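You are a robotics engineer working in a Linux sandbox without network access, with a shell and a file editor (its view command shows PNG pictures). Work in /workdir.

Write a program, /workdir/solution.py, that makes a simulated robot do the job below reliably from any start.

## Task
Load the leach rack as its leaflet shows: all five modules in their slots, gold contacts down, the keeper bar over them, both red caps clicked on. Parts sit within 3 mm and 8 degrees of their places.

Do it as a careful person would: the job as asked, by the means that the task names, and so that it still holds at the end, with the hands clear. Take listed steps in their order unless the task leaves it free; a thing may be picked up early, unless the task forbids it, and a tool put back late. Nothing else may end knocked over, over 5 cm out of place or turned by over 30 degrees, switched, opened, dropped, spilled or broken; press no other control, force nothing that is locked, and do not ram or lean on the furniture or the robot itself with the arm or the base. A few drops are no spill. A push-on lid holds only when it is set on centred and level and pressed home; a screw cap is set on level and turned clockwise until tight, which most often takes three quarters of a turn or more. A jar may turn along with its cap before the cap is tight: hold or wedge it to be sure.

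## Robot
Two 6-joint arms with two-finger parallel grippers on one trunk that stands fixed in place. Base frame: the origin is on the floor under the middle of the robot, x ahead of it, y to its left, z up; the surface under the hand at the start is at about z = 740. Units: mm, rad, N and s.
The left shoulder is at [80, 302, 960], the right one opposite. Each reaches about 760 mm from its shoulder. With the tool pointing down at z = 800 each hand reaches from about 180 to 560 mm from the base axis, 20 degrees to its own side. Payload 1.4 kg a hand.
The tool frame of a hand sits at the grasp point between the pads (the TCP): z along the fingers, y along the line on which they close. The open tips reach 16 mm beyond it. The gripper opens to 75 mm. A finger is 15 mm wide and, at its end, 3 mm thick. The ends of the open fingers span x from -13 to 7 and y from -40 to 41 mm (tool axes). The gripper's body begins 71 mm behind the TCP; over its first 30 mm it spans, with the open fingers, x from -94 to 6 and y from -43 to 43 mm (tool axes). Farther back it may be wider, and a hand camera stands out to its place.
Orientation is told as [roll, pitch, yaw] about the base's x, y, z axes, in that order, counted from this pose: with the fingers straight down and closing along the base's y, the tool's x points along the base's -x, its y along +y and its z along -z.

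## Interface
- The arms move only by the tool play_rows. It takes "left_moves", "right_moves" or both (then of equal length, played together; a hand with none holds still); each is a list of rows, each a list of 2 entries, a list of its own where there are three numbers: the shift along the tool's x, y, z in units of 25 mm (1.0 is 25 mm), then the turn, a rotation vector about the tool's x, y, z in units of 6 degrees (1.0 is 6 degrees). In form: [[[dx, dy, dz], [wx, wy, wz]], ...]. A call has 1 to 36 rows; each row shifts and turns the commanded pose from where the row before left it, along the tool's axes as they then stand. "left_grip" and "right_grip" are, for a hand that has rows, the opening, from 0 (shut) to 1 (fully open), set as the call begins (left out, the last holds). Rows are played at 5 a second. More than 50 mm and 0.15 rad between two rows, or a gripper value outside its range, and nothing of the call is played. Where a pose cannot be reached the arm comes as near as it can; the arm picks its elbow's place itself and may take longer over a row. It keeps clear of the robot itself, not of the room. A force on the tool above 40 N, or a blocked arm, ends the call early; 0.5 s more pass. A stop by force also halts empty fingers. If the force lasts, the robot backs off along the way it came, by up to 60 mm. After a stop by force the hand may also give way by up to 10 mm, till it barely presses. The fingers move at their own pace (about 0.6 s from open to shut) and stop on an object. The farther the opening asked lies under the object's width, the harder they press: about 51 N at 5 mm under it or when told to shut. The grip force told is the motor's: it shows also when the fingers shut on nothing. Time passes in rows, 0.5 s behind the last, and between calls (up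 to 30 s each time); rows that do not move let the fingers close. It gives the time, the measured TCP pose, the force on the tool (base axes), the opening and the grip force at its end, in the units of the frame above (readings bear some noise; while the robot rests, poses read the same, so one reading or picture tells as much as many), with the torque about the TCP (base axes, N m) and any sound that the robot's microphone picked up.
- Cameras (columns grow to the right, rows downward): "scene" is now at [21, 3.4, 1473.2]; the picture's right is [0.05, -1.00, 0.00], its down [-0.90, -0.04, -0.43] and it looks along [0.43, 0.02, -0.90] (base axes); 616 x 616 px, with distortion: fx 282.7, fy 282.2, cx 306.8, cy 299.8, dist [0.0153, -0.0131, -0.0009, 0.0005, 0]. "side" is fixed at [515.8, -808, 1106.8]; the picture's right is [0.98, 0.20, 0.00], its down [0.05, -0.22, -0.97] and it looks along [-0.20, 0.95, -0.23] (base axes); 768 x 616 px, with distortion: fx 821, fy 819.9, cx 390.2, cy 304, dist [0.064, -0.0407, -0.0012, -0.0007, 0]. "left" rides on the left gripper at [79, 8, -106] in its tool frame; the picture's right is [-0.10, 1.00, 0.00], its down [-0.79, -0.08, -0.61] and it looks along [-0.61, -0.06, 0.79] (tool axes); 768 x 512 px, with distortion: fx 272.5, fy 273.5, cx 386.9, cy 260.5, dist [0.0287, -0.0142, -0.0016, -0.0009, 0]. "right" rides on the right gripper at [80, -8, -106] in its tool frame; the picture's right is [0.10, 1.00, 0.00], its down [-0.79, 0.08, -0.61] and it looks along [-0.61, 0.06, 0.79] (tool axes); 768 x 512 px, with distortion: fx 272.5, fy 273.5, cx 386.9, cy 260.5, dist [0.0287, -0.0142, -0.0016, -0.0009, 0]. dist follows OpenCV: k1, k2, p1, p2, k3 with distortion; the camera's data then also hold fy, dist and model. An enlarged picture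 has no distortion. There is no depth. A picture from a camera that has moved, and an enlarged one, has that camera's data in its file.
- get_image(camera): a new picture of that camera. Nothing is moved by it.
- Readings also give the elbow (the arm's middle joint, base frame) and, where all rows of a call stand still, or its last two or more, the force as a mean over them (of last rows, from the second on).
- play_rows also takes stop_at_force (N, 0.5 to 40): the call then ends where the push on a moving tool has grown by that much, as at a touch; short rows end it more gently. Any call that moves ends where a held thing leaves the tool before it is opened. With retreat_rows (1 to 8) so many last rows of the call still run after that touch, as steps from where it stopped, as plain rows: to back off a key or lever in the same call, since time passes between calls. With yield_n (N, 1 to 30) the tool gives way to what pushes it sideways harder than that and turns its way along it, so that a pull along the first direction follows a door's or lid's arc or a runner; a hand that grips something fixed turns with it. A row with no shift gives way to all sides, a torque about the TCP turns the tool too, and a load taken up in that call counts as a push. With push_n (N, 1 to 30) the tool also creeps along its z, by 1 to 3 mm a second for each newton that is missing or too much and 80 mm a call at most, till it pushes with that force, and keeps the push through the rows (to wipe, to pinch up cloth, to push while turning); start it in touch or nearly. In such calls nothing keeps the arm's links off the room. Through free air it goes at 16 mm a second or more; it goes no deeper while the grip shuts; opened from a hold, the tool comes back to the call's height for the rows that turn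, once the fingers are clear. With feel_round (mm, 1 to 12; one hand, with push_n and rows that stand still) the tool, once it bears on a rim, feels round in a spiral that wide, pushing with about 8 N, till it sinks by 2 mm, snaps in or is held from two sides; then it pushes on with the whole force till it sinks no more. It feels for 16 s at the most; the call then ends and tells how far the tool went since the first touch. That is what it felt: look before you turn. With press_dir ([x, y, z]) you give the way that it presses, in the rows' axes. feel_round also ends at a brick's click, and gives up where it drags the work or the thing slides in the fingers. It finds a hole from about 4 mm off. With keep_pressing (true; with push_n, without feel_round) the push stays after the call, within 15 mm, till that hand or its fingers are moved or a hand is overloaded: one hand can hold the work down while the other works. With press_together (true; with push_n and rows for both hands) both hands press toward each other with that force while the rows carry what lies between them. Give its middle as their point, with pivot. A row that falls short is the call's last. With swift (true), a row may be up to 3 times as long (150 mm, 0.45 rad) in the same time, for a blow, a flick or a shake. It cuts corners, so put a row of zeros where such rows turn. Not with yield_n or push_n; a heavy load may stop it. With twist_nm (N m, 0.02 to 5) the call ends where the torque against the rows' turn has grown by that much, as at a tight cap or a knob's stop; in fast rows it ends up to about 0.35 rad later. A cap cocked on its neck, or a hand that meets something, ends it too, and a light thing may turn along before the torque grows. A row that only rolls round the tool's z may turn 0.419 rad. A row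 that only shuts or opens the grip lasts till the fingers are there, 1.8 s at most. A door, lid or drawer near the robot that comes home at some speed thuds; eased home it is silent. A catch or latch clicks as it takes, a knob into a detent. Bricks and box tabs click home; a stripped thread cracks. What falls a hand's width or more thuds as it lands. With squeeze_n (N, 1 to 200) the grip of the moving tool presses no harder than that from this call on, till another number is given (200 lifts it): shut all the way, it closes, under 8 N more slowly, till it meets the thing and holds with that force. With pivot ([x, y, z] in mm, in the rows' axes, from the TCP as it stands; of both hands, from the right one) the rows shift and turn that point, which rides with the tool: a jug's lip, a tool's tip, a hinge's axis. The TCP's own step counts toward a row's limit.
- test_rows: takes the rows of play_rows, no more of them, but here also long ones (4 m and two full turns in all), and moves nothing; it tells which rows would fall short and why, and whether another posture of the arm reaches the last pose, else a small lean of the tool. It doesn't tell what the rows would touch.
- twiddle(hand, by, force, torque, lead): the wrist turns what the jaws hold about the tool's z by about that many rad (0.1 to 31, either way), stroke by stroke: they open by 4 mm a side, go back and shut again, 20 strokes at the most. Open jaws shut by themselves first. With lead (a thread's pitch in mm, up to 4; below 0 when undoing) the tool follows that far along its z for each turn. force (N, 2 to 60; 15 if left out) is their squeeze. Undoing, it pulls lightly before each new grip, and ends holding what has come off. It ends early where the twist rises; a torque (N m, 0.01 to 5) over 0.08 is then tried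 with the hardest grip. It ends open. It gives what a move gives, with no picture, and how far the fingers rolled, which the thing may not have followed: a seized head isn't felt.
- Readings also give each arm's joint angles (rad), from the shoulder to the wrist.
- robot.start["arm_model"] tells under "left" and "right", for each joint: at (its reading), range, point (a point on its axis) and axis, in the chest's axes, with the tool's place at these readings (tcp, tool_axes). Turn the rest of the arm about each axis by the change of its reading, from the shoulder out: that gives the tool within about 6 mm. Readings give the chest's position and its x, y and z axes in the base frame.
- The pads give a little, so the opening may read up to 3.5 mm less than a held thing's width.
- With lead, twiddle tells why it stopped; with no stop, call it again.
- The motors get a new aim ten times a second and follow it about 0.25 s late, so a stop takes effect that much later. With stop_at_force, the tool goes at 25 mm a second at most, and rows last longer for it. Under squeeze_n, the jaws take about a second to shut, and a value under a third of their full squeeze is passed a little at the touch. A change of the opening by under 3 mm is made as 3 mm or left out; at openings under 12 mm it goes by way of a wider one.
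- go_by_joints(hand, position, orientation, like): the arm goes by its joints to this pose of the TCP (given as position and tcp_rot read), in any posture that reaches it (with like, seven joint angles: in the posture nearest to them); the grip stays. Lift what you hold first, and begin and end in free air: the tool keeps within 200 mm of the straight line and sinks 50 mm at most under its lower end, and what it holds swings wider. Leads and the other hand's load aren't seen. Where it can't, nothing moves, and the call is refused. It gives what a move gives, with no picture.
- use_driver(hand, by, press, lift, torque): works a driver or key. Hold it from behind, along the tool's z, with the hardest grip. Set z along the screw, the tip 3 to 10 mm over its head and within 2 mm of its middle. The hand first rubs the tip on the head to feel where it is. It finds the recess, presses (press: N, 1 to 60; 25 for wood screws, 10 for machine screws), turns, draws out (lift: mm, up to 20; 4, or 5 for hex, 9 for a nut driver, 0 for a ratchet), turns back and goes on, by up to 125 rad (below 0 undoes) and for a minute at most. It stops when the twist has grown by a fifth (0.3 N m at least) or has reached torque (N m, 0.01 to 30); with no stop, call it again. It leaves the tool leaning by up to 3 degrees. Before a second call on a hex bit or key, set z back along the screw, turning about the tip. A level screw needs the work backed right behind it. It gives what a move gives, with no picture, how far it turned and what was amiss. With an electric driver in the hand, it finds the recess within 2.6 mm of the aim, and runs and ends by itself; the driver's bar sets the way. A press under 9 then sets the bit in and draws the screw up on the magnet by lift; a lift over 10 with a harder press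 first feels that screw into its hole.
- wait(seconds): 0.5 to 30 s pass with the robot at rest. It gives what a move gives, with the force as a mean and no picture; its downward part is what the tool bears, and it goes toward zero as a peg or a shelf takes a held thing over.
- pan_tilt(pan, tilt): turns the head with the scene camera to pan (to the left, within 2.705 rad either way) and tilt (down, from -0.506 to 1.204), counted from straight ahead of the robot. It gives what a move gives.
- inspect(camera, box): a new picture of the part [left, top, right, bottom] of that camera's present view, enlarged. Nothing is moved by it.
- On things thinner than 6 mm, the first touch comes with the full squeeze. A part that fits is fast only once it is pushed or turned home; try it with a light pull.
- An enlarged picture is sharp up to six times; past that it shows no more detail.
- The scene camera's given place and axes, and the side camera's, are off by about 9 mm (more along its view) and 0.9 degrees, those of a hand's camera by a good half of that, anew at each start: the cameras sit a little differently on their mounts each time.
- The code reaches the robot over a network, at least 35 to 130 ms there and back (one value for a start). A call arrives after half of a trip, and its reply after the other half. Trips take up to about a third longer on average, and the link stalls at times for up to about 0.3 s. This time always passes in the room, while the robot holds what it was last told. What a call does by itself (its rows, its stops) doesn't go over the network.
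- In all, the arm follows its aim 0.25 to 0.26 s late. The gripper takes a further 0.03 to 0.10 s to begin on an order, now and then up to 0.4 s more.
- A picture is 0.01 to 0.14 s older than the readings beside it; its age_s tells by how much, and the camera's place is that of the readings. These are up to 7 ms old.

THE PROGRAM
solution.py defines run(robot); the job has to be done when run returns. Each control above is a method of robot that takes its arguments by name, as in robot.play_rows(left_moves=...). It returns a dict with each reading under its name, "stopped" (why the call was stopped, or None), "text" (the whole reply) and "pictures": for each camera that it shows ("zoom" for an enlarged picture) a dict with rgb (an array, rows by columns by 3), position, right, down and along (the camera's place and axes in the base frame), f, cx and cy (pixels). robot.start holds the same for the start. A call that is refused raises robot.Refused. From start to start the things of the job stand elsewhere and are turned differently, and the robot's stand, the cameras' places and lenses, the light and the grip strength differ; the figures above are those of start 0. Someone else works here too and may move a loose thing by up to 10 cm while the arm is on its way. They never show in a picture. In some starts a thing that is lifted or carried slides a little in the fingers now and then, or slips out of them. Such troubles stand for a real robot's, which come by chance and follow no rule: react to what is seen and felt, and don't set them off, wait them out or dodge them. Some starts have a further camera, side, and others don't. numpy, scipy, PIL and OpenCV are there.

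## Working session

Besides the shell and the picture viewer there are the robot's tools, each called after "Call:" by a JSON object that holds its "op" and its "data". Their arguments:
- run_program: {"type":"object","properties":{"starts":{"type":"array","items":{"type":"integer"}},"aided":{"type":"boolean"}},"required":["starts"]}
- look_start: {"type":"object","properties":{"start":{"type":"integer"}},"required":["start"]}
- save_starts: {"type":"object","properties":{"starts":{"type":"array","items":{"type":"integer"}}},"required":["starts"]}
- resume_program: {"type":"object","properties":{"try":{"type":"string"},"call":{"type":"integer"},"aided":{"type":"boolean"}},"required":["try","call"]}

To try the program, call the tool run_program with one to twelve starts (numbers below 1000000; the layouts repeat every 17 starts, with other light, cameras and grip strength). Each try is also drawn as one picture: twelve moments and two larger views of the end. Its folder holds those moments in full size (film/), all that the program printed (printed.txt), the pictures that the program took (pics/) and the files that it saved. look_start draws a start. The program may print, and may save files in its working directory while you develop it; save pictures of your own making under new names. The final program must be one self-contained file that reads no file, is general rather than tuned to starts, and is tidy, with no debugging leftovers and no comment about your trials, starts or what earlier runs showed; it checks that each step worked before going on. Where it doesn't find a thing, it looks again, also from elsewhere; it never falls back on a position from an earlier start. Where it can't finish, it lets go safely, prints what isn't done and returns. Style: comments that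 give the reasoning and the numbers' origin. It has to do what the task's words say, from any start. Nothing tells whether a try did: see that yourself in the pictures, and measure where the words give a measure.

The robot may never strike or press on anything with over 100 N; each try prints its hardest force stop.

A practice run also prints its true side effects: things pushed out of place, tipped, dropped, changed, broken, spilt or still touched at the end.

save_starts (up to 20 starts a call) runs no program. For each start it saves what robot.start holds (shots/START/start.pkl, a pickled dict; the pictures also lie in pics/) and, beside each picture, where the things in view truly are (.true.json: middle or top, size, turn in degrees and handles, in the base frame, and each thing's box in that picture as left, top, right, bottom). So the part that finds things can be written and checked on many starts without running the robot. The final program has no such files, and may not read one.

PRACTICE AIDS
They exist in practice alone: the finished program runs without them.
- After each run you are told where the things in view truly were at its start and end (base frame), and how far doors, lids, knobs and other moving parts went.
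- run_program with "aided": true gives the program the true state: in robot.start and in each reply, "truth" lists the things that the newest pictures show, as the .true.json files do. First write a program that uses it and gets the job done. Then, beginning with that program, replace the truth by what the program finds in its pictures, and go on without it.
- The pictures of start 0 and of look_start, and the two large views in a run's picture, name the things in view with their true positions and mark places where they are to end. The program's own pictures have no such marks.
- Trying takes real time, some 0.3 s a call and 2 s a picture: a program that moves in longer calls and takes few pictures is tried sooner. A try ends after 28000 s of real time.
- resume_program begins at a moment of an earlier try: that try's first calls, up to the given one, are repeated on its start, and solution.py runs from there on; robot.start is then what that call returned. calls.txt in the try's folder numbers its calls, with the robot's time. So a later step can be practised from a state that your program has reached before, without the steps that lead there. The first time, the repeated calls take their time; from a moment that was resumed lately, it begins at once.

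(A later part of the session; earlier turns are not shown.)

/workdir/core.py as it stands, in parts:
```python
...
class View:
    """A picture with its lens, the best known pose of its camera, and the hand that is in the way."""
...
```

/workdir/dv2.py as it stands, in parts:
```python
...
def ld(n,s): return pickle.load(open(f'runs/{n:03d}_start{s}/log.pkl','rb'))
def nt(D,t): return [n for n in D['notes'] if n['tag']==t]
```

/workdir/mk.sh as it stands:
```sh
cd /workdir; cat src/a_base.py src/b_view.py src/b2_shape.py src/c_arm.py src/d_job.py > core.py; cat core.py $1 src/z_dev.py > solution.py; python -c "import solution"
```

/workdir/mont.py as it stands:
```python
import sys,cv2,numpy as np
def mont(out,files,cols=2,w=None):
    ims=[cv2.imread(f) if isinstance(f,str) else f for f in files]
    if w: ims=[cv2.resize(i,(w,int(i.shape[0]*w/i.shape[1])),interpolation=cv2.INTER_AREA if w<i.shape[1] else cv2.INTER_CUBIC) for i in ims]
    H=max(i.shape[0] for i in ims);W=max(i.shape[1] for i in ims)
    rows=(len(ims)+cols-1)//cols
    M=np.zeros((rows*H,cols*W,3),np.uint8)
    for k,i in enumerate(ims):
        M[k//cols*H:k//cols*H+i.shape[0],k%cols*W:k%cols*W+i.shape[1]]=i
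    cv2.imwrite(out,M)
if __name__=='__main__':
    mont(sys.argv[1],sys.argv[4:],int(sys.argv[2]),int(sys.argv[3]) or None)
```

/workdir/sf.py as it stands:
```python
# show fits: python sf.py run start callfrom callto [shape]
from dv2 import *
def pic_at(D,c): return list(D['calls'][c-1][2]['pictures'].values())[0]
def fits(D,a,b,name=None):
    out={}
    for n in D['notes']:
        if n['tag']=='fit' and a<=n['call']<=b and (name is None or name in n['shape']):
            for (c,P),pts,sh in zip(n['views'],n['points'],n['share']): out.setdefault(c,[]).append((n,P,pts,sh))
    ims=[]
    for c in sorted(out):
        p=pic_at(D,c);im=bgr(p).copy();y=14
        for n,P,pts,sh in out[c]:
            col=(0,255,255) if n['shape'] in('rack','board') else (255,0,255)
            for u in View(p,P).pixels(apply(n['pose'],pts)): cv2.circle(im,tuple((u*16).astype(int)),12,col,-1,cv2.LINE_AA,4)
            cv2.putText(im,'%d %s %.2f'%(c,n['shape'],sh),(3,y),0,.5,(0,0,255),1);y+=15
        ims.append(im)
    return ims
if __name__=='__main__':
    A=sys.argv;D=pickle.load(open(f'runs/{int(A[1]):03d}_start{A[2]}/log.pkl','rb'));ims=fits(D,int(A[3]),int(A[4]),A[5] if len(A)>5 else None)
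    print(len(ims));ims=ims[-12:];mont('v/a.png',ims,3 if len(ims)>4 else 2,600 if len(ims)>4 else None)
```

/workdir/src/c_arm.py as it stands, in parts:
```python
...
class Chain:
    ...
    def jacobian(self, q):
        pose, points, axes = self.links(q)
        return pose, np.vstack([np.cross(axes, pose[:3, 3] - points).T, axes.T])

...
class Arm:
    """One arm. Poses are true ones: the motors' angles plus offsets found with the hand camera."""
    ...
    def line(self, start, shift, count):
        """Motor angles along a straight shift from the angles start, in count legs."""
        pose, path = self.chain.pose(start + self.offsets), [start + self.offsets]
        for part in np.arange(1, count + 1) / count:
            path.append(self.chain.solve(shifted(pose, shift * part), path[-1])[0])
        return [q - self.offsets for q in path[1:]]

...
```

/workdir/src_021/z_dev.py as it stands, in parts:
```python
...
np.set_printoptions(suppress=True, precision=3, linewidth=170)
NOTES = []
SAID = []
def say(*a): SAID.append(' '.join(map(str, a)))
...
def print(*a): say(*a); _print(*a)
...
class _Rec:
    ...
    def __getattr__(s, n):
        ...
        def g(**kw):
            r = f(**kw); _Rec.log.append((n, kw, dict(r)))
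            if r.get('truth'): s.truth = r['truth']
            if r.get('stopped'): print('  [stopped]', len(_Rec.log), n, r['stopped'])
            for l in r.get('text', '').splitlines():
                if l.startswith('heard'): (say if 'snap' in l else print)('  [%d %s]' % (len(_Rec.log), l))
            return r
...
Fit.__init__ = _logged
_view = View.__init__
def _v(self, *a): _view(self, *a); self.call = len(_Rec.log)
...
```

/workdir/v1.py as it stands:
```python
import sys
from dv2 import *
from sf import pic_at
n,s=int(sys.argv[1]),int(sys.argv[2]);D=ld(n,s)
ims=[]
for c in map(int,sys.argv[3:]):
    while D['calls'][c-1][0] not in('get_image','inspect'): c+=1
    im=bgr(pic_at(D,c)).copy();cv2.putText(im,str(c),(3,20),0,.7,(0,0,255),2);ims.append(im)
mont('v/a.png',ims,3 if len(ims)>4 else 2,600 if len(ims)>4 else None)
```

```bash
cd /workdir; head -60 runs/023_start37/said.txt | cut -c1-150; grep -n -E "^(long|short|keeper|cap|rack|place|TROUBLE|survey)" runs/023_start37/said.txt | cut -c1-120 | head -60
```

```text
[572.897  21.829 759.493] 0.5 [array([ 0.003,  0.002, -0.016,  0.014,  0.016, -0.001]), array([ 0.017, -0.004, -0.004, -0.012,  0.025, -0.012])]
  check 30 long module 0.0 [0.]
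survey 2 [('keeper bar', array([ 467., -156.,  751.])), ('cap', array([428., -73., 751.])), ('cap', array([673., -85., 751.])), ('short module', array
place_rack {0: 99, 35: 5.1856868425390665, 60: 3.023624620838694}
rack left 0.87 [573.  22. 759.] lean 22 [-73.3   0.   35. ] 36 yaws 0 0 2
   take 35 60 [1.2 0.0 59.5 -0.3 -0.1 -0.1] [1. 1.] [-2.1 -0.1 0.9 0.1 0.1 0.0]
   take 37 0 [1.4 -0.9 -0.1 0.1 0.1 0.2] [1.   1.   0.78] [-2.2 -0.1 0.9 0.1 0.1 0.0]
  check 45 long module 0.0 [0.]
rack now [514.369  23.284 759.493] -0.43040275063322064 59.935914472991385
long module left 3.2 [542. 157. 751.] lean 42 [-10.    0.   32.2] 28 yaws 1 -90 2
   take 47 60 [-0.4 -1.5 59.7 0.1 -0.1 0.2] [0.67 0.65] [1.4 -0.7 0.3 -0.3 -0.0 0.2]
   take 49 0 [0.8 0.3 0.9 0.6 0.0 0.0] [0.56 0.7  0.56] [-0.7 -1.0 -0.4 -0.6 -0.0 0.3]
   measure 53 [0.95 1.  ] [0.7 0.4 -0.2 0.0 -0.1 0.0] [0.45 1.  ] [1.4 0.2 -0.1 -0.1 -1.6 -0.3]
  hover [1.5 3.3 0.4 1.5 1.2 4.3]
   measure 56 [0.96 1.  ] [0.3 0.0 -0.2 0.0 -0.1 -0.0] [0.49 0.99] [1.8 0.2 -0.0 -0.1 -1.5 -0.2]
  hover [-0.4  2.4 -1.6 -0.4  2.4 -0.9]
   measure 59 [0.96 1.  ] [0.7 0.3 -0.1 0.0 -0.1 0.0] [0.49 1.  ] [1.8 0.3 0.4 -0.1 -1.7 -0.3]
  hover [-0.1  2.2 -0.2 -0.1  1.9  0. ]
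   measure 62 [0.96 1.  ] [0.7 -0.1 -0.0 0.0 -0.1 -0.0] [0.49 0.99] [2.1 0.3 0.4 -0.1 -1.8 -0.4]
  hover [1.2 3.  2.7 1.2 2.7 3. ]
   measure 65 [0.96 1.  ] [0.6 0.1 0.1 0.0 -0.1 0.0] [0.48 0.98] [1.7 0.2 0.1 -0.1 -1.6 -0.3]
  hover [0.9 2.1 0.6 0.9 2.9 0.5]
   measure 68 [0.95 1.  ] [0.8 0.3 0.0 0.0 -0.1 -0.0] [0.45 1.  ] [1.5 0.3 0.1 -0.1 -1.7 -0.4]
  hover [-1.   0.3  0.9 -1.   0.6  0.6]
   measure 71 [0.95 1.  ] [0.6 0.0 -1.1 0.1 -0.1 0.0] [0.45 0.98] [1.7 0.1 -0.4 -0.1 -1.1 -0.2]
  down [5.1 6.4 15.1 1.5 -1.0 -0.1] [4.9, -1.5, 7.0]
   measure 74 [0.96 1.  ] [0.7 -0.1 -0.2 0.0 -0.1 -0.0] [0.48 1.  ] [1.6 0.2 0.3 -0.1 -1.0 -0.3]
  hover [ 1.6  1.7 -0.   1.6  0.7 -0.3]
   measure 77 [0.96 1.  ] [0.9 0.0 -0.1 0.0 -0.1 -0.0] [0.48 0.98] [1.7 0.2 -0.2 -0.1 -1.1 -0.3]
  hover [-0.4  3.4  0.3 -0.4  3.3  0.2]
   measure 80 [0.96 1.  ] [0.8 0.1 -0.2 0.0 -0.1 0.0] [0.48 1.  ] [1.8 0.3 -0.1 -0.1 -1.2 -0.3]
  hover [0.7 3.2 1.8 0.7 3.1 2.4]
   measure 83 [0.96 1.  ] [0.7 -0.1 -0.1 0.0 -0.1 -0.0] [0.49 1.  ] [1.6 0.4 -0.0 -0.1 -1.2 -0.5]
  hover [-0.2  2.6  0.9 -0.2  3.1  0.7]
   measure 86 [0.96 1.  ] [0.7 0.0 -0.1 0.0 -0.1 0.0] [0.45 0.99] [1.5 0.2 -0.2 -0.1 -0.9 -0.3]
  hover [1.4 2.1 0.5 1.4 3.2 0.2]
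   measure 89 [0.95 1.  ] [0.6 0.2 -0.4 0.0 -0.1 -0.0] [0.5 1. ] [1.1 0.3 -0.4 -0.1 -1.1 -0.4]
  hover [-0.3  2.6 -0.1 -0.3  2.6 -0.5]
   measure 92 [0.96 1.  ] [0.5 0.1 -0.4 0.0 -0.0 0.0] [0.47 0.97] [1.7 0.2 -0.3 -0.1 -1.1 -0.2]
  hover [ 0.1  2.1 -1.1  0.1  2.  -0.6]
   measure 95 [0.95 1.  ] [0.7 0.1 -0.3 0.0 -0.1 0.0] [0.45 1.  ] [1.6 0.3 -0.2 -0.1 -1.2 -0.4]
  hover [ 0.6  1.5 -1.1  0.6  1.4 -0.4]
   measure 98 [0.96 1.  ] [0.9 -0.2 -1.1 0.1 -0.0 -0.0] [0.45 0.96] [1.6 0.3 0.2 -0.2 -1.0 -0.5]
  down [4.7 6.3 15.3 1.4 -1.3 -0.6] [2.1, -0.6, 7.3]
   measure 101 [0.96 1.  ] [0.8 -0.1 -0.2 0.0 -0.1 0.0] [0.45 0.98] [1.7 0.2 0.0 -0.1 -0.6 -0.4]
  hover [ 2.   1.   0.1  2.   1.3 -0.1]
   measure 104 [0.96 1.  ] [0.8 0.2 -0.4 0.0 -0.1 0.0] [0.47 0.99] [1.2 0.2 -0.3 -0.1 -0.7 -0.3]
  hover [ 0.3  1.6  0.6  0.3  1.5 -0.2]
   measure 107 [0.96 1.  ] [0.7 -0.1 -0.0 0.0 -0.1 -0.0] [0.46 1.  ] [1.5 0.2 -0.0 -0.1 -0.7 -0.4]
  hover [ 0.8  2.3 -0.9  0.8  2.2 -0.3]
   measure 110 [0.95 1.  ] [0.7 0.0 -0.3 0.0 -0.1 0.0] [0.47 0.99] [1.2 0.2 -0.1 -0.1 -0.5 -0.2]
  hover [ 0.4  0.5  0.2  0.4  1.2 -0.5]
   measure 113 [0.95 1.  ] [0.8 0.3 -0.9 0.1 -0.0 0.0] [0.36 0.94] [1.2 0.1 -0.2 -0.1 -0.0 -0.2]
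  down [4.9 6.1 14.8 1.2 -0.7 0.1] [4.2, -1.5, 4.7]
   measure 116 [0.96 1.  ] [0.8 0.2 -0.2 0.0 -0.1 0.0] [0.47 0.98] [0.8 0.3 0.2 -0.2 -0.1 -0.4]
  hover [-0.   2.9 -0.5 -0.   2.6 -0.1]
   measure 119 [0.96 1.  ] [1.3 -0.0 -0.2 0.0 -0.1 0.0] [0.41 0.99] [1.3 0.3 0.1 -0.1 -0.2 -0.4]
  hover [ 0.5  1.6 -0.3  0.5  1.9  0.1]
   measure 122 [0.96 1.  ] [0.7 0.2 -0.1 0.0 -0.1 -0.0] [0.51 0.99] [1.2 0.3 -0.3 -0.1 -0.2 -0.3]
  hover [-0.4  2.2 -0.3 -0.4  2.2 -0.6]
3:survey 2 [('keeper bar', array([ 467., -156.,  751.])), ('cap', array([428., -73., 751.])), ('cap', array([673., -85.,
4:place_rack {0: 99, 35: 5.1856868425390665, 60: 3.023624620838694}
5:rack left 0.87 [573.  22. 759.] lean 22 [-73.3   0.   35. ] 36 yaws 0 0 2
9:rack now [514.369  23.284 759.493] -0.43040275063322064 59.935914472991385
10:long module left 3.2 [542. 157. 751.] lean 42 [-10.    0.   32.2] 28 yaws 1 -90 2
85:TROUBLE in lower 158 the long module does not go into its place
165:TROUBLE in lower 277 the long module does not go into its place
236:TROUBLE in lower 381 the long module does not go into its place
237:TROUBLE 386 the long module does not go into its place
239:survey 2 [('keeper bar', array([ 467., -156.,  751.])), ('cap', array([430., -73., 751.])), ('cap', array([674., -87
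240:place_rack {0: 99, 35: 6.809048364788104, 60: 3.4533141069295157, 75: 2.6483171972713597}
241:rack left 0.66 [518.  23. 759.] lean 22 [-73.3   0.   35. ] 36 yaws -1 0 2
247:rack now [505.133  24.823 759.495] -0.5797945094091883 74.35652276216416
248:long module left 2.79 [545. 200. 751.] lean 32 [-47.8   0.   32.9] 28 yaws 0 -90 2
317:TROUBLE in lower 511 the long module does not go into its place
394:TROUBLE in lower 624 the long module does not go into its place
467:TROUBLE in lower 731 the long module does not go into its place
468:TROUBLE 746 the long module does not go into its place
470:survey 2 [('keeper bar', array([ 481., -166.,  751.])), ('cap', array([455., -77., 751.])), ('cap', array([ 702., -1
471:place_rack {0: 99, 35: 8.57444293213612, 60: 3.199509296303425}
472:rack left 0.7 [547.   9. 759.] lean 22 [-73.3   0.   35. ] 36 yaws -8 0 2
480:rack now [488.194  12.094 759.497] -8.063174251219376 60.97133330576139
481:long module left 3.19 [548. 197. 751.] lean 42 [-10.    0.   32.2] 28 yaws 0 -90 2
558:TROUBLE in lower 890 the long module does not go into its place
639:TROUBLE in lower 1009 the long module does not go into its place
715:TROUBLE in lower 1122 the long module does not go into its place
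716:TROUBLE 1127 the long module does not go into its place
718:survey 2 [('keeper bar', array([ 481., -166.,  751.])), ('cap', array([455., -77., 751.])), ('cap', array([ 703., -1
719:place_rack {0: 99, 35: 15.765960147655006, 60: 3.328735756812931}
720:long module left 3.28 [545. 200. 751.] lean 42 [-10.    0.   32.2] 28 yaws 0 -90 2
794:TROUBLE in lower 1244 the long module does not go into its place
870:TROUBLE in lower 1355 the long module does not go into its place
924:long module left 1.75 [597. 136. 751.] lean 22 [-25.3   0.   33. ] 28 yaws -9 -90 2
997:TROUBLE in lower 1546 the long module does not go into its place
1043:long module left 1.59 [616. 221. 751.] lean 22 [-45.3   0.   33. ] 28 yaws -8 -90 2
1111:TROUBLE in lower 1717 the long module does not go into its place
1173:TROUBLE in lower 1809 the long module does not go into its place
1236:TROUBLE in lower 1901 the long module does not go into its place
1237:TROUBLE 1908 the long module does not go into its place
1239:survey 2 [('keeper bar', array([ 481., -166.,  752.])), ('cap', array([456., -77., 751.])), ('cap', array([ 702., -
1240:long module left 1.6 [618. 221. 751.] lean 22 [-45.3   0.   33. ] 28 yaws -8 -90 2
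1310:TROUBLE in lower 2020 the long module does not go into its place
1377:TROUBLE in lower 2118 the long module does not go into its place
1441:TROUBLE in lower 2210 the long module does not go into its place
1442:TROUBLE 2217 the long module does not go into its place
1444:survey 2 [('keeper bar', array([ 481., -166.,  751.])), ('cap', array([456., -77., 751.])), ('cap', array([ 703., -
1445:long module left 1.6 [618. 221. 751.] lean 22 [-45.3   0.   33. ] 28 yaws -8 -90 2
1515:TROUBLE in lower 2328 the long module does not go into its place
1583:TROUBLE in lower 2429 the long module does not go into its place
1648:TROUBLE in lower 2524 the long module does not go into its place
1649:TROUBLE 2539 the long module does not go into its place
1651:survey 2 [('keeper bar', array([ 481., -166.,  751.])), ('cap', array([457., -77., 751.])), ('cap', array([ 703., -
1652:long module left 1.65 [621. 219. 751.] lean 22 [-45.3   0.   33. ] 28 yaws -9 -90 2
1723:TROUBLE in lower 2650 the long module does not go into its place
1791:TROUBLE in lower 2751 the long module does not go into its place
1870:TROUBLE in lower 2867 the long module does not go into its place
1871:TROUBLE 2883 the long module does not go into its place
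1873:survey 2 [('keeper bar', array([ 482., -166.,  752.])), ('cap', array([457., -77., 751.])), ('cap', array([ 703., -
1874:long module left 1.66 [645. 219. 751.] lean 32 [-7.8  0.  32.9] 28 yaws -6 -90 2
1951:TROUBLE in lower 3004 the long module does not go into its place
```

```bash
cd /workdir; cat t15.py; python t15.py 23 37 left 52 76 | cut -c1-200; python v1.py 23 37 67 68 70 71
```

```text
from dv2 import *
run,s,side=int(sys.argv[1]),int(sys.argv[2]),sys.argv[3]
D=ld(run,s)
for i,(n,kw,r) in enumerate(D['calls']):
    if int(sys.argv[4])<=i+1<=int(sys.argv[5]) and side+'_position' in r:
        mv=kw.get(side+'_moves',[])
        print(i+1,n[:4],len(mv),r[side+'_position'],r[side+'_tcp_rot'],'F',r[side+'_contact_force'],'w',r[side+'_grip_width'],r['stopped'] or '')Traceback (most recent call last):
  File "/workdir/t15.py", line 3, in <module>
    D=ld(run,s)
  File "/workdir/dv2.py", line 22, in ld
    def ld(n,s): return pickle.load(open(f'runs/{n:03d}_start{s}/log.pkl','rb'))
                        ~~~~~~~~~~~^^^^^^^^^^^^^^^^^^^^^^^^^^^^^^^^^^^^^^^^^^^^^
EOFError: Ran out of input
Traceback (most recent call last):
  File "/workdir/v1.py", line 4, in <module>
    n,s=int(sys.argv[1]),int(sys.argv[2]);D=ld(n,s)
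                                            ~~^^^^^
  File "/workdir/dv2.py", line 22, in ld
    def ld(n,s): return pickle.load(open(f'runs/{n:03d}_start{s}/log.pkl','rb'))
                        ~~~~~~~~~~~^^^^^^^^^^^^^^^^^^^^^^^^^^^^^^^^^^^^^^^^^^^^^
EOFError: Ran out of input
```

View /workdir/v/a.png

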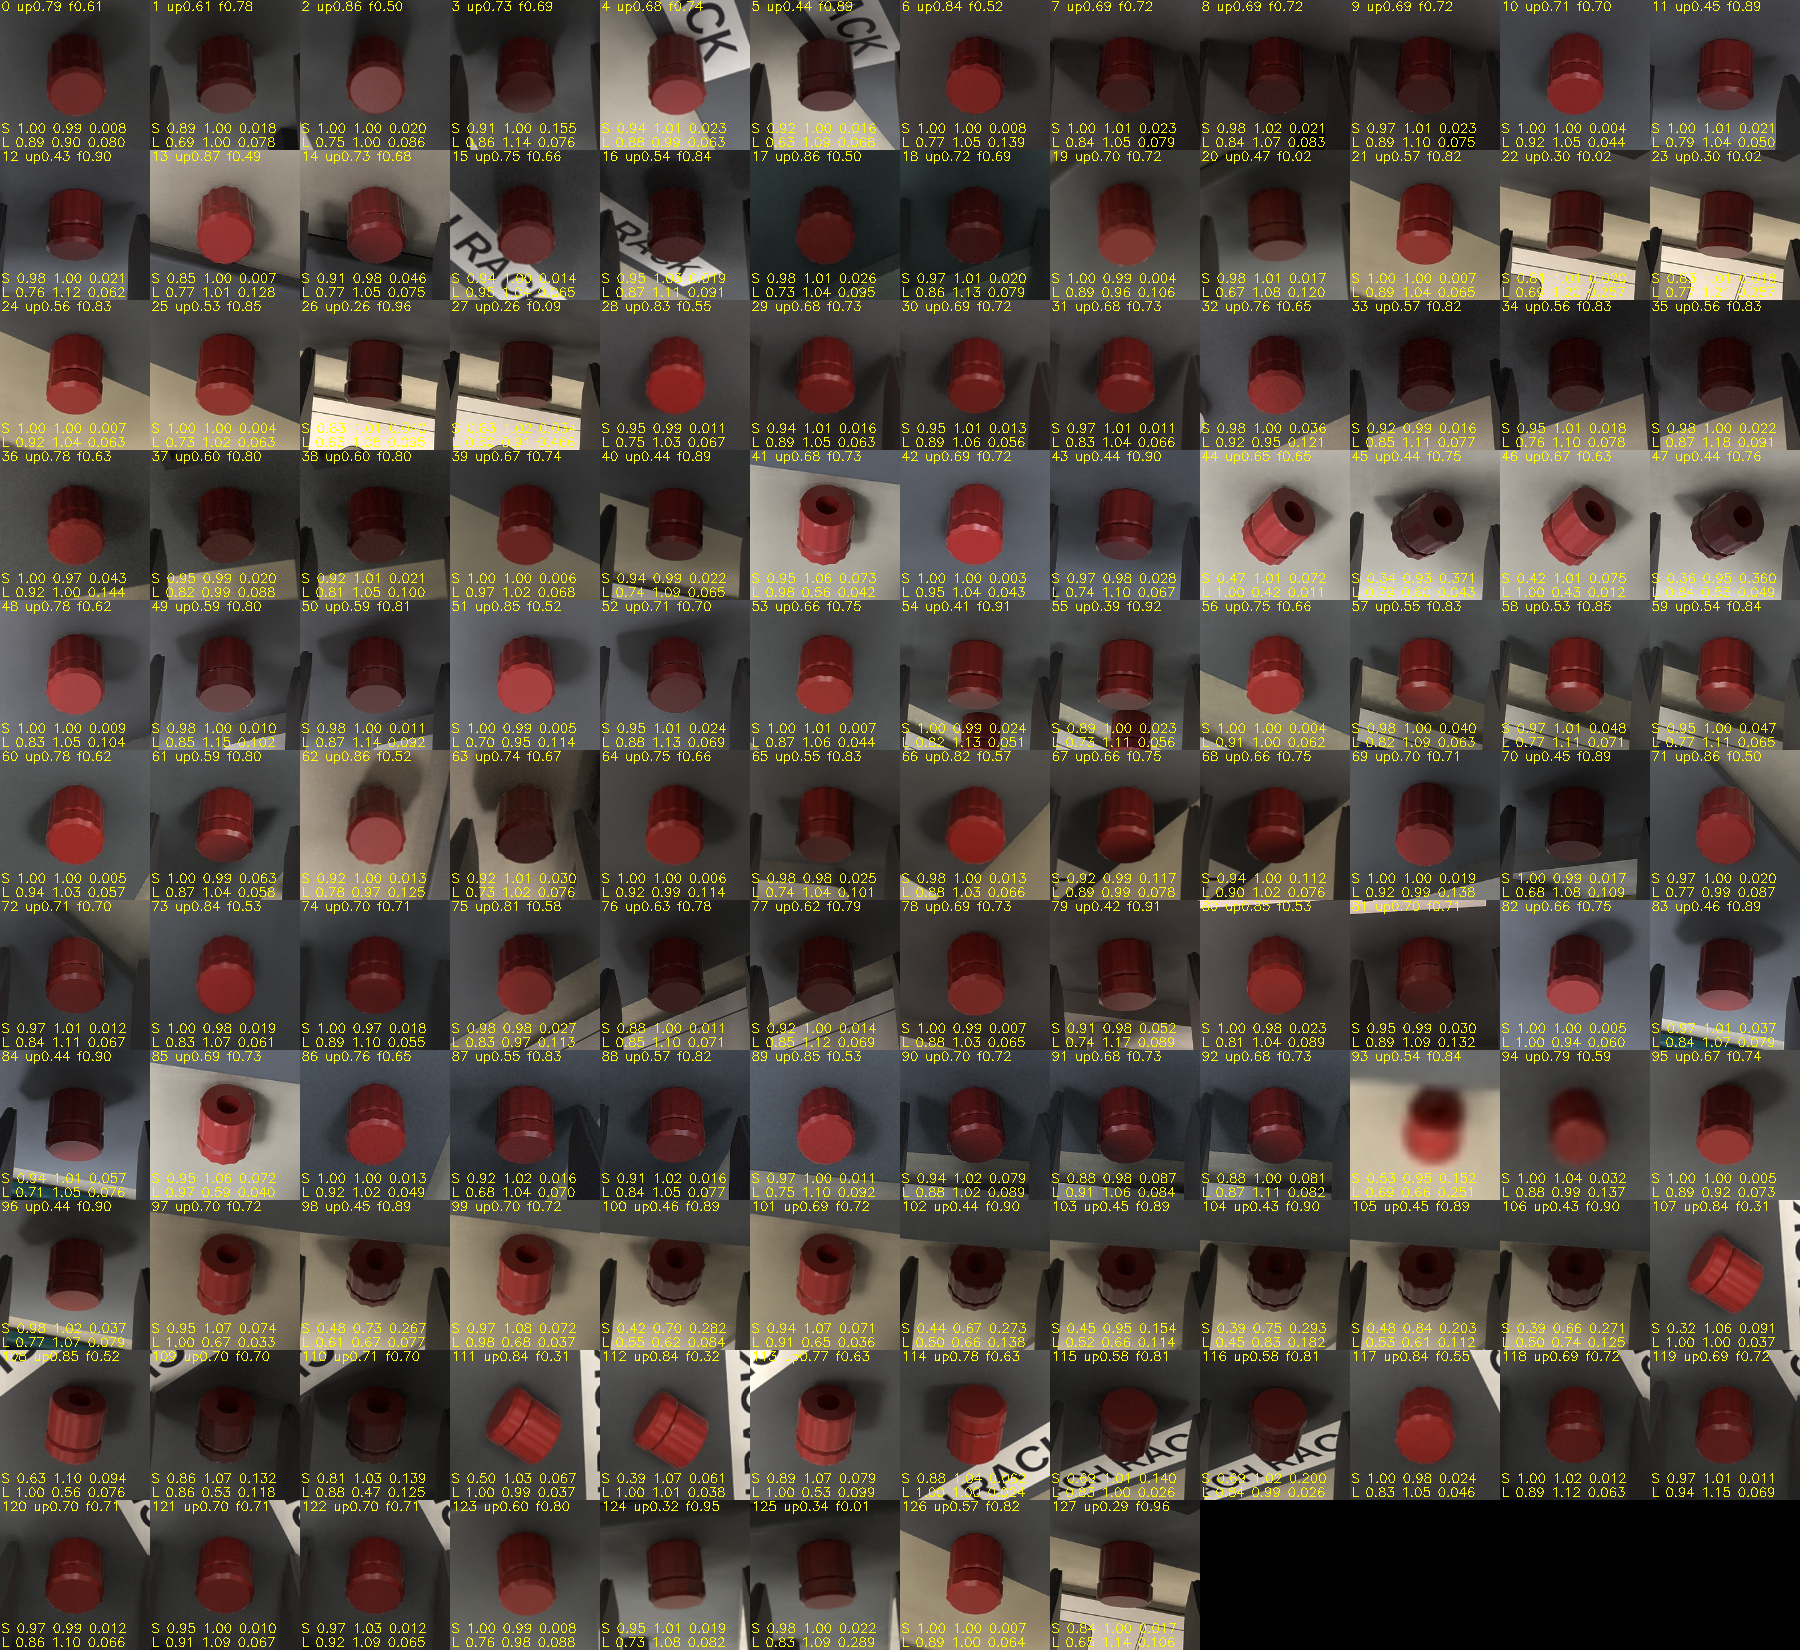

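```bash
cd /workdir; ls runs/023_start37; ls runs/023_start37/pics | wc -l; ls runs/023_start37/pics | sed -n '90,110p' | tr '\n' ' '; sed -n '64,74p' runs/023_start37/calls.txt | cut -c1-200; tail -3 runs/023_start37/printed.txt; du -sh runs; df -h . | tail -1; free -g | head -2
```

```text
calls.txt
film
film.png
log.pkl
pics
printed.txt
said.txt
solution.py
4366
094_zoom.png 095_zoom.json 095_zoom.png 097_zoom.json 097_zoom.png 098_zoom.json 098_zoom.png 1000_zoom.json 1000_zoom.png 1001_zoom.json 1001_zoom.png 1003_zoom.json 1003_zoom.png 1004_zoom.json 1004_zoom.png 1006_zoom.json 1006_zoom.png 1007_zoom.json 1007_zoom.png 1009_zoom.json 1009_zoom.png 64 158.6 s inspect
65 158.7 s inspect
66 161.6 s play_rows
67 161.6 s inspect
68 161.7 s inspect
69 163.5 s play_rows
70 163.5 s inspect
71 163.6 s inspect
72 166.7 s play_rows
73 166.8 s inspect
74 166.9 s inspect
TROUBLE 2883 the long module does not go into its place
TROUBLE 3199 the long module does not go into its place
The rack is loaded: five modules, the keeper bar and both caps.
11G	runs
/dev/vda        252G   12G   70G  15% /
               total        used        free      shared  buff/cache   available
Mem:               3           0           2           0           1           3
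```

```bash
cd /workdir; python - <<'E'
from mont import mont
import cv2
mont('v/a.png',[cv2.imread('runs/023_start37/pics/%03d_zoom.png'%c) for c in (67,68,70,71)],2,None)
E
sed -n '924,950p;1240,1262p' runs/023_start37/said.txt | cut -c1-130
```

```text
long module left 1.75 [597. 136. 751.] lean 22 [-25.3   0.   33. ] 28 yaws -9 -90 2
   take 1441 60 [-2.1 3.3 61.4 -0.2 -0.3 -1.5] [0.65 0.63] [2.7 -2.6 0.3 -0.0 0.0 1.5]
   take 1443 0 [0.8 -0.5 0.7 0.4 -0.1 -0.1] [0.61 0.64 0.6 ] [2.1 -2.9 0.3 -0.2 0.0 1.7]
     slid 1
   measure 1447 [0.95 0.99] [1.0 0.5 0.6 -0.1 -0.3 -0.1] [0.78 0.94] [-5.2 0.3 6.8 -0.2 2.9 -0.4]
  hover [-5.2 -0.7  9.4 -5.3 -1.7  2.5]
   measure 1450 [0.92 0.99] [1.2 0.3 0.4 -0.1 -0.3 -0.1] [0.74 1.  ] [-0.1 0.1 -0.5 -0.0 -0.1 -0.4]
  hover [-1.5 -1.  -0.9 -1.5 -1.1 -0.7]
   measure 1453 [0.92 0.99] [1.5 0.3 0.3 -0.1 -0.3 -0.1] [0.76 1.  ] [-0.1 0.4 0.0 -0.1 -0.3 -0.6]
  hover [-1.5 -0.2 -0.2 -1.5 -0.3  0.7]
   measure 1456 [0.93 0.99] [1.4 0.4 0.4 -0.1 -0.3 -0.1] [0.8  0.99] [-0.2 0.3 0.0 -0.1 -0.1 -0.6]
  hover [-0.4  2.   0.2 -0.4  1.9  0.9]
     slid 1
   measure 1459 [0.91 0.99] [1.4 0.2 0.6 -0.1 -0.3 -0.1] [0.39 1.  ] [-0.3 0.2 -0.3 -0.1 1.1 -0.3]
  hover [-0.4 -2.6 -2.7 -0.4 -1.9 -5.5]
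   measure 1462 [0.93 0.97] [1.1 -0.3 -0.1 0.1 -0.3 -0.2] [0.85 0.96] [-1.8 0.2 -4.3 -0.1 3.9 -0.9]
  hover [0.2 1.5 4.7 0.1 0.5 1.1]
   measure 1465 [0.93 0.98] [1.1 0.1 0.1 -0.0 -0.3 -0.1] [0.77 0.98] [-0.2 0.3 -0.6 -0.1 0.1 -0.6]
  hover [0.5 2.2 0.5 0.5 2.4 0.3]
   measure 1468 [0.91 0.98] [1.4 0.6 0.0 -0.1 -0.2 -0.0] [0.7  0.97] [-0.3 0.3 0.2 -0.1 -0.2 -0.6]
  hover [0.6 2.  1.  0.6 1.7 0.6]
   measure 1471 [0.93 0.98] [1.6 0.5 0.2 -0.1 -0.3 -0.0] [0.75 1.  ] [-0.6 0.3 0.0 -0.1 0.1 -0.6]
  hover [-1.3 -2.  -2.1 -1.3 -2.3 -2.6]
   measure 1474 [0.92 0.99] [1.3 0.3 0.0 -0.1 -0.2 -0.0] [0.7 1. ] [-0.2 0.3 -0.4 -0.1 0.2 -0.5]
  hover [-0.2  1.5  1.3 -0.2  1.7  0.3]
   measure 1477 [0.92 0.99] [1.3 0.0 0.4 -0.1 -0.3 -0.1] [0.75 0.97] [0.2 0.3 0.1 -0.1 -0.1 -0.6]
  hover [ 0.5  2.9 -0.1  0.5  3.1  0.5]
long module left 1.6 [618. 221. 751.] lean 22 [-45.3   0.   33. ] 28 yaws -8 -90 2
   take 1915 60 [-1.8 1.7 55.7 0.3 0.1 0.7] [0.93 0.94] [1.0 0.1 0.1 -0.2 -0.0 -0.3]
   take 1917 0 [0.9 -0.4 -3.3 0.4 0.4 0.1] [0.77 0.95 0.71] [-0.2 -0.1 0.0 -0.3 -0.0 -0.2]
   take 1919 0 [0.2 0.4 -1.7 0.0 0.1 0.2] [0.73 0.92 0.63] [-0.2 0.1 -0.1 -0.2 -0.0 -0.4]
   take 1921 0 [-1.5 1.9 -2.8 0.1 0.2 0.2] [0.58 0.93 0.57] [-0.3 0.0 -0.0 -0.3 -0.0 -0.4]
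   take 1923 0 [-0.4 0.9 -0.8 0.2 0.1 0.1] [0.65 0.94 0.63] [0.1 0.0 0.1 -0.3 -0.0 -0.4]
   measure 1927 [0.96 0.91] [1.6 0.8 0.0 0.0 0.0 -0.0] [0.97 0.99] [-4.2 0.2 -3.2 0.0 4.5 -0.8]
  hover [-5.1 -1.8  1.9 -5.6 -3.6 -9.9]
   measure 1930 [0.96 0.95] [1.6 -0.1 -0.7 0.0 0.0 -0.2] [0.97 0.97] [-2.1 0.2 -3.6 0.0 4.5 -1.0]
  hover [-2.   2.1 10.7 -2.3  1.5  2.5]
   measure 1933 [0.94 0.88] [1.8 0.5 -1.0 0.0 0.1 -0.1] [0.95 0.99] [-0.4 0.2 -1.1 -0.0 0.8 -0.6]
  hover [1.8 1.5 2.  1.8 2.  1.1]
   measure 1936 [0.9  0.94] [2.0 0.8 -0.5 0.0 0.1 0.0] [0.87 0.99] [-0.1 0.1 -0.0 -0.1 0.7 -0.3]
  hover [-1.2 -2.2 -3.5 -1.2 -1.9 -6.2]
   measure 1939 [0.95 0.92] [2.1 0.7 -0.6 0.0 0.0 0.0] [0.92 0.98] [-0.3 0.3 -0.0 -0.1 -0.8 -0.7]
  hover [-0.5  2.  -0.1 -0.5  1.1  1.8]
   measure 1942 [0.96 0.93] [1.9 0.7 -1.2 0.1 0.0 -0.0] [0.95 0.98] [-1.2 0.3 -2.2 -0.1 2.2 -0.9]
  hover [0.4 2.2 5.7 0.4 2.3 2.4]
   measure 1945 [0.93 0.92] [2.0 0.6 -1.1 0.1 0.1 0.0] [0.89 1.  ] [-0.3 0.2 -0.6 -0.1 0.5 -0.6]
  hover [1.4 2.  1.4 1.4 2.1 1.4]
   measure 1948 [0.92 0.93] [2.1 0.6 -1.0 0.1 0.1 -0.0] [0.86 1.  ] [-0.1 0.3 0.1 -0.1 -0.1 -0.6]
  hover [0.5 2.3 0.6 0.5 2.8 1.5]
   measure 1951 [0.94 0.94] [1.9 0.5 -0.9 0.1 0.0 0.0] [0.86 0.98] [-0.2 0.3 0.0 -0.1 -0.0 -0.6][ WARN:0@0.011] global loadsave.cpp:275 findDecoder imread_('runs/023_start37/pics/067_zoom.png'): can't open/read file: check file path/integrity
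[ WARN:0@0.030] global loadsave.cpp:275 findDecoder imread_('runs/023_start37/pics/070_zoom.png'): can't open/read file: check file path/integrity
Traceback (most recent call last):
  File "<stdin>", line 3, in <module>
  File "/workdir/mont.py", line 5, in mont
    H=max(i.shape[0] for i in ims);W=max(i.shape[1] for i in ims)
  File "/workdir/mont.py", line 5, in <genexpr>
    H=max(i.shape[0] for i in ims);W=max(i.shape[1] for i in ims)
          ^^^^^^^
AttributeError: 'NoneType' object has no attribute 'shape'
```

View /workdir/v/a.png

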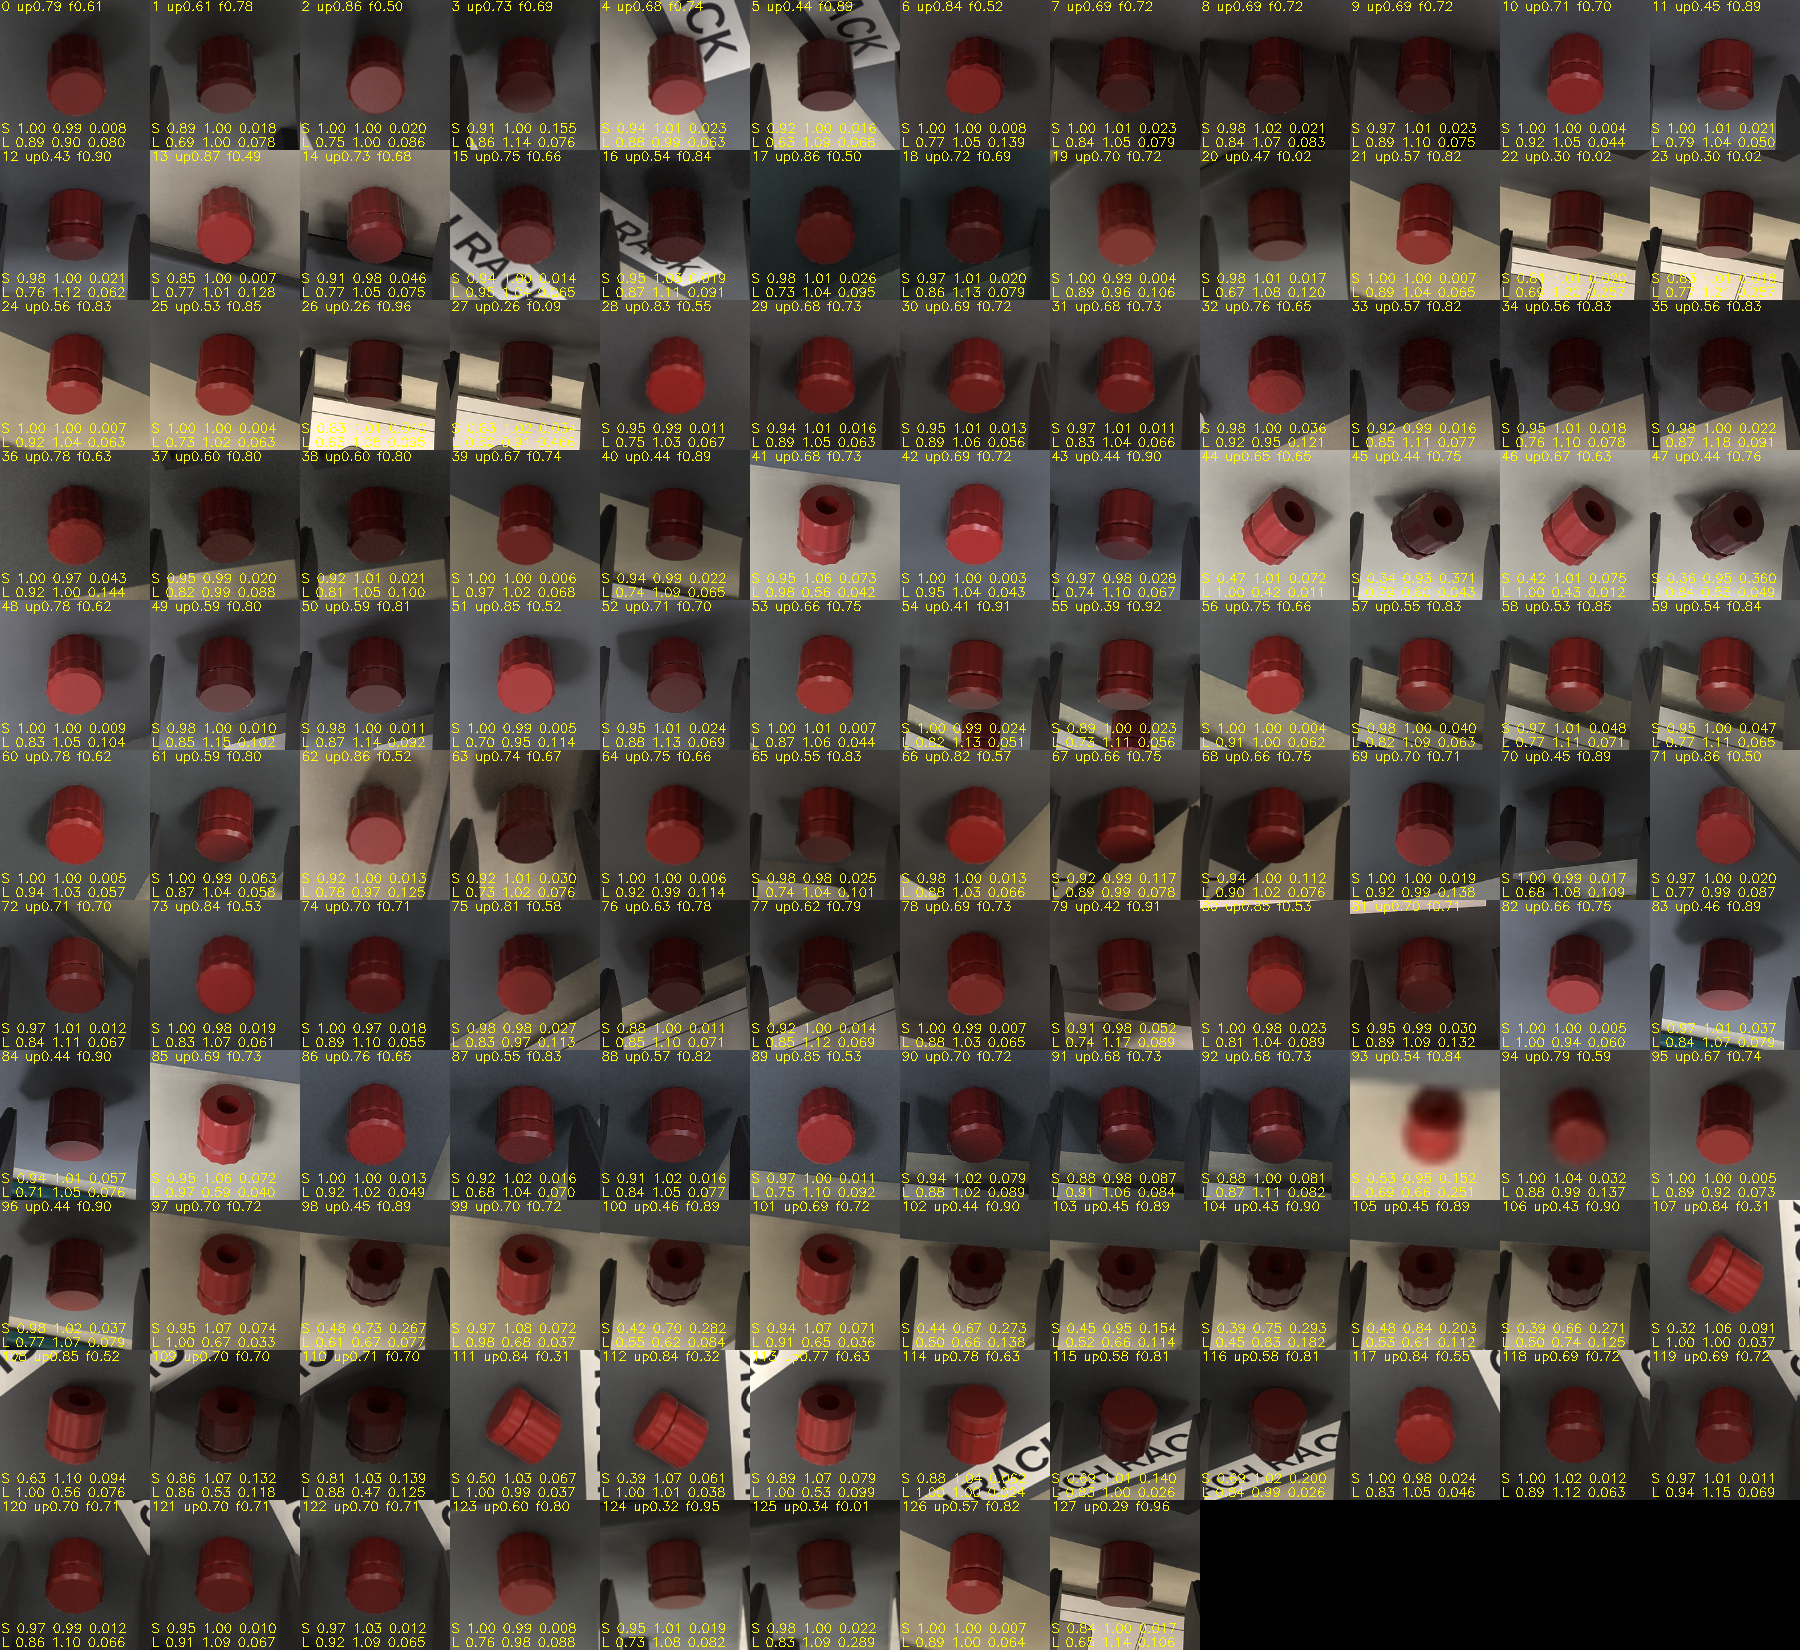

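```bash
cd /workdir; rm v/a.png; ls runs/023_start37/pics | grep -E "^0[67].*png" | tr '\n' ' '; python - <<'E'
from mont import mont
import cv2,glob
F=sorted(glob.glob('runs/023_start37/pics/0[67]*_zoom.png'));F=[f for f in F if 66<=int(f.split('/')[-1][:3])<=72][:4];print(F)
mont('v/a.png',[cv2.imread(f) for f in F],2,None)
E
```

```text
062_zoom.png 064_zoom.png 068_zoom.png 069_zoom.png 071_zoom.png 072_zoom.png 074_zoom.png 075_zoom.png 078_zoom.png 079_zoom.png ['runs/023_start37/pics/068_zoom.png', 'runs/023_start37/pics/069_zoom.png', 'runs/023_start37/pics/071_zoom.png', 'runs/023_start37/pics/072_zoom.png']
```

View /workdir/v/a.png

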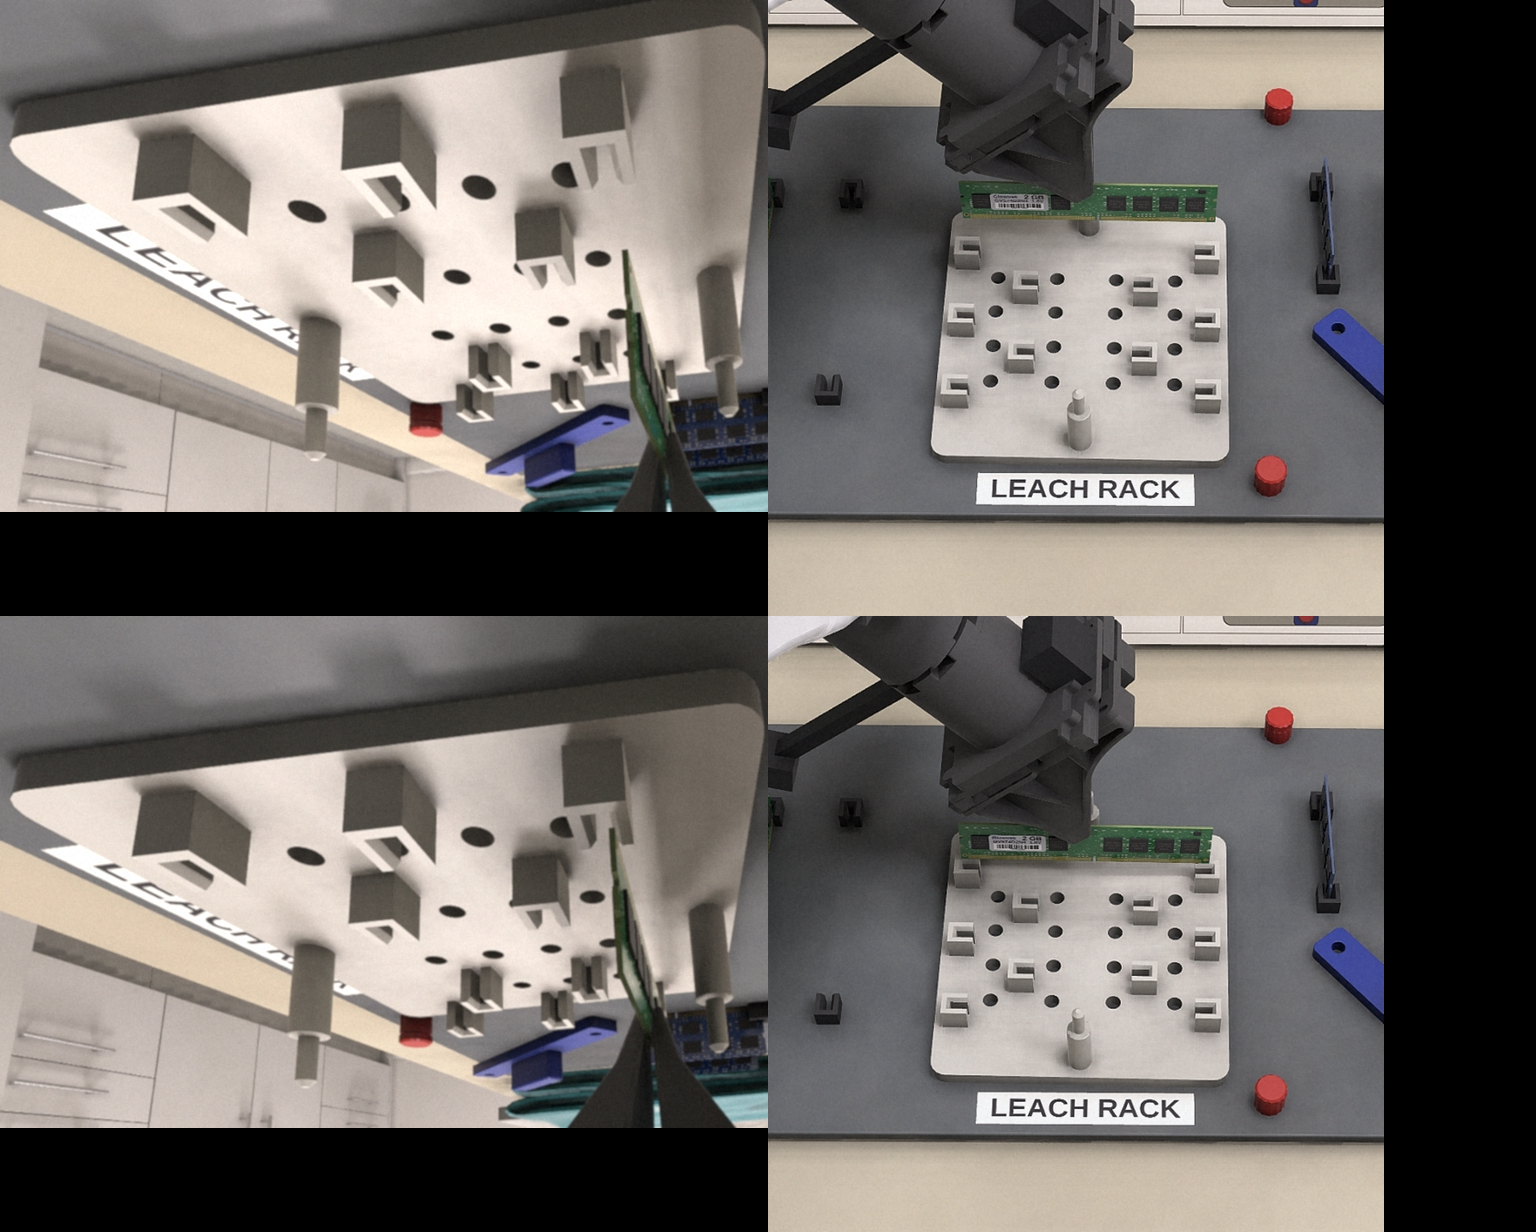

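```bash
cd /workdir; rm -rf runs/023_start37/pics; python - <<'E'
s=open('src/z_dev.py').read()
s=s.replace("r = f(**kw); _Rec.log.append((n, kw, dict(r)))","""if len(_Rec.log) >= LIMIT[0]: raise SystemError('call limit')
            r = f(**kw); _Rec.log.append((n, kw, dict(r)))
            if len(_Rec.log) > 650: _Rec.log[-1][2].pop('pictures', None)""")
s=s.replace("NOTES = []","NOTES = []\nLIMIT = globals().get('LIMIT', [1300])")
s=s.replace("_view = View.__init__","""_ap = Arm.approach
def _approach(self, goal, *a, **kw):
    lag = {k: v.copy() for k, v in self.lag.items()}
    _ap(self, goal, *a, **kw)
    NOTES.append(dict(tag='approach', call=len(_Rec.log), side=self.side, end=self.wanted.copy(), aim=self.aim.copy(), motors=self.motors.copy(), sides=self.sides.copy(), lag=lag, offsets=self.offsets.copy(),
                      J=self.chain.jacobian(self.wanted + self.offsets)[1], lead=self.line(self.wanted, Z * 30, 1)[0] - self.wanted))
Arm.approach = _approach
_view = View.__init__""")
open('src/z_dev.py','w').write(s)
E
echo "LIMIT=[150]" > e_lim.py; sh mk.sh e_lim.py
cat > ta.py <<'E'
from dv2 import *
D=ld(int(sys.argv[1]),int(sys.argv[2]))
f=lambda v:' '.join('%5.1f'%(a*1000) for a in v)
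for n in nt(D,'approach'):
    if int(sys.argv[3])<=n['call']<=int(sys.argv[4]):
        e=n['motors']-n['end'];print(n['call'],n['side'][0],''.join('+' if s>0 else '-' for s in n['sides']),'|m-aim',f(n['motors']-n['aim']),'|m-end',f(e),'|',(n['J'][:3]@e).round(1))
        last=n
print('q',last['end'],'lead',f(last['lead']));print(last['J'][:3].round())
E
```

```text
(no output)
```

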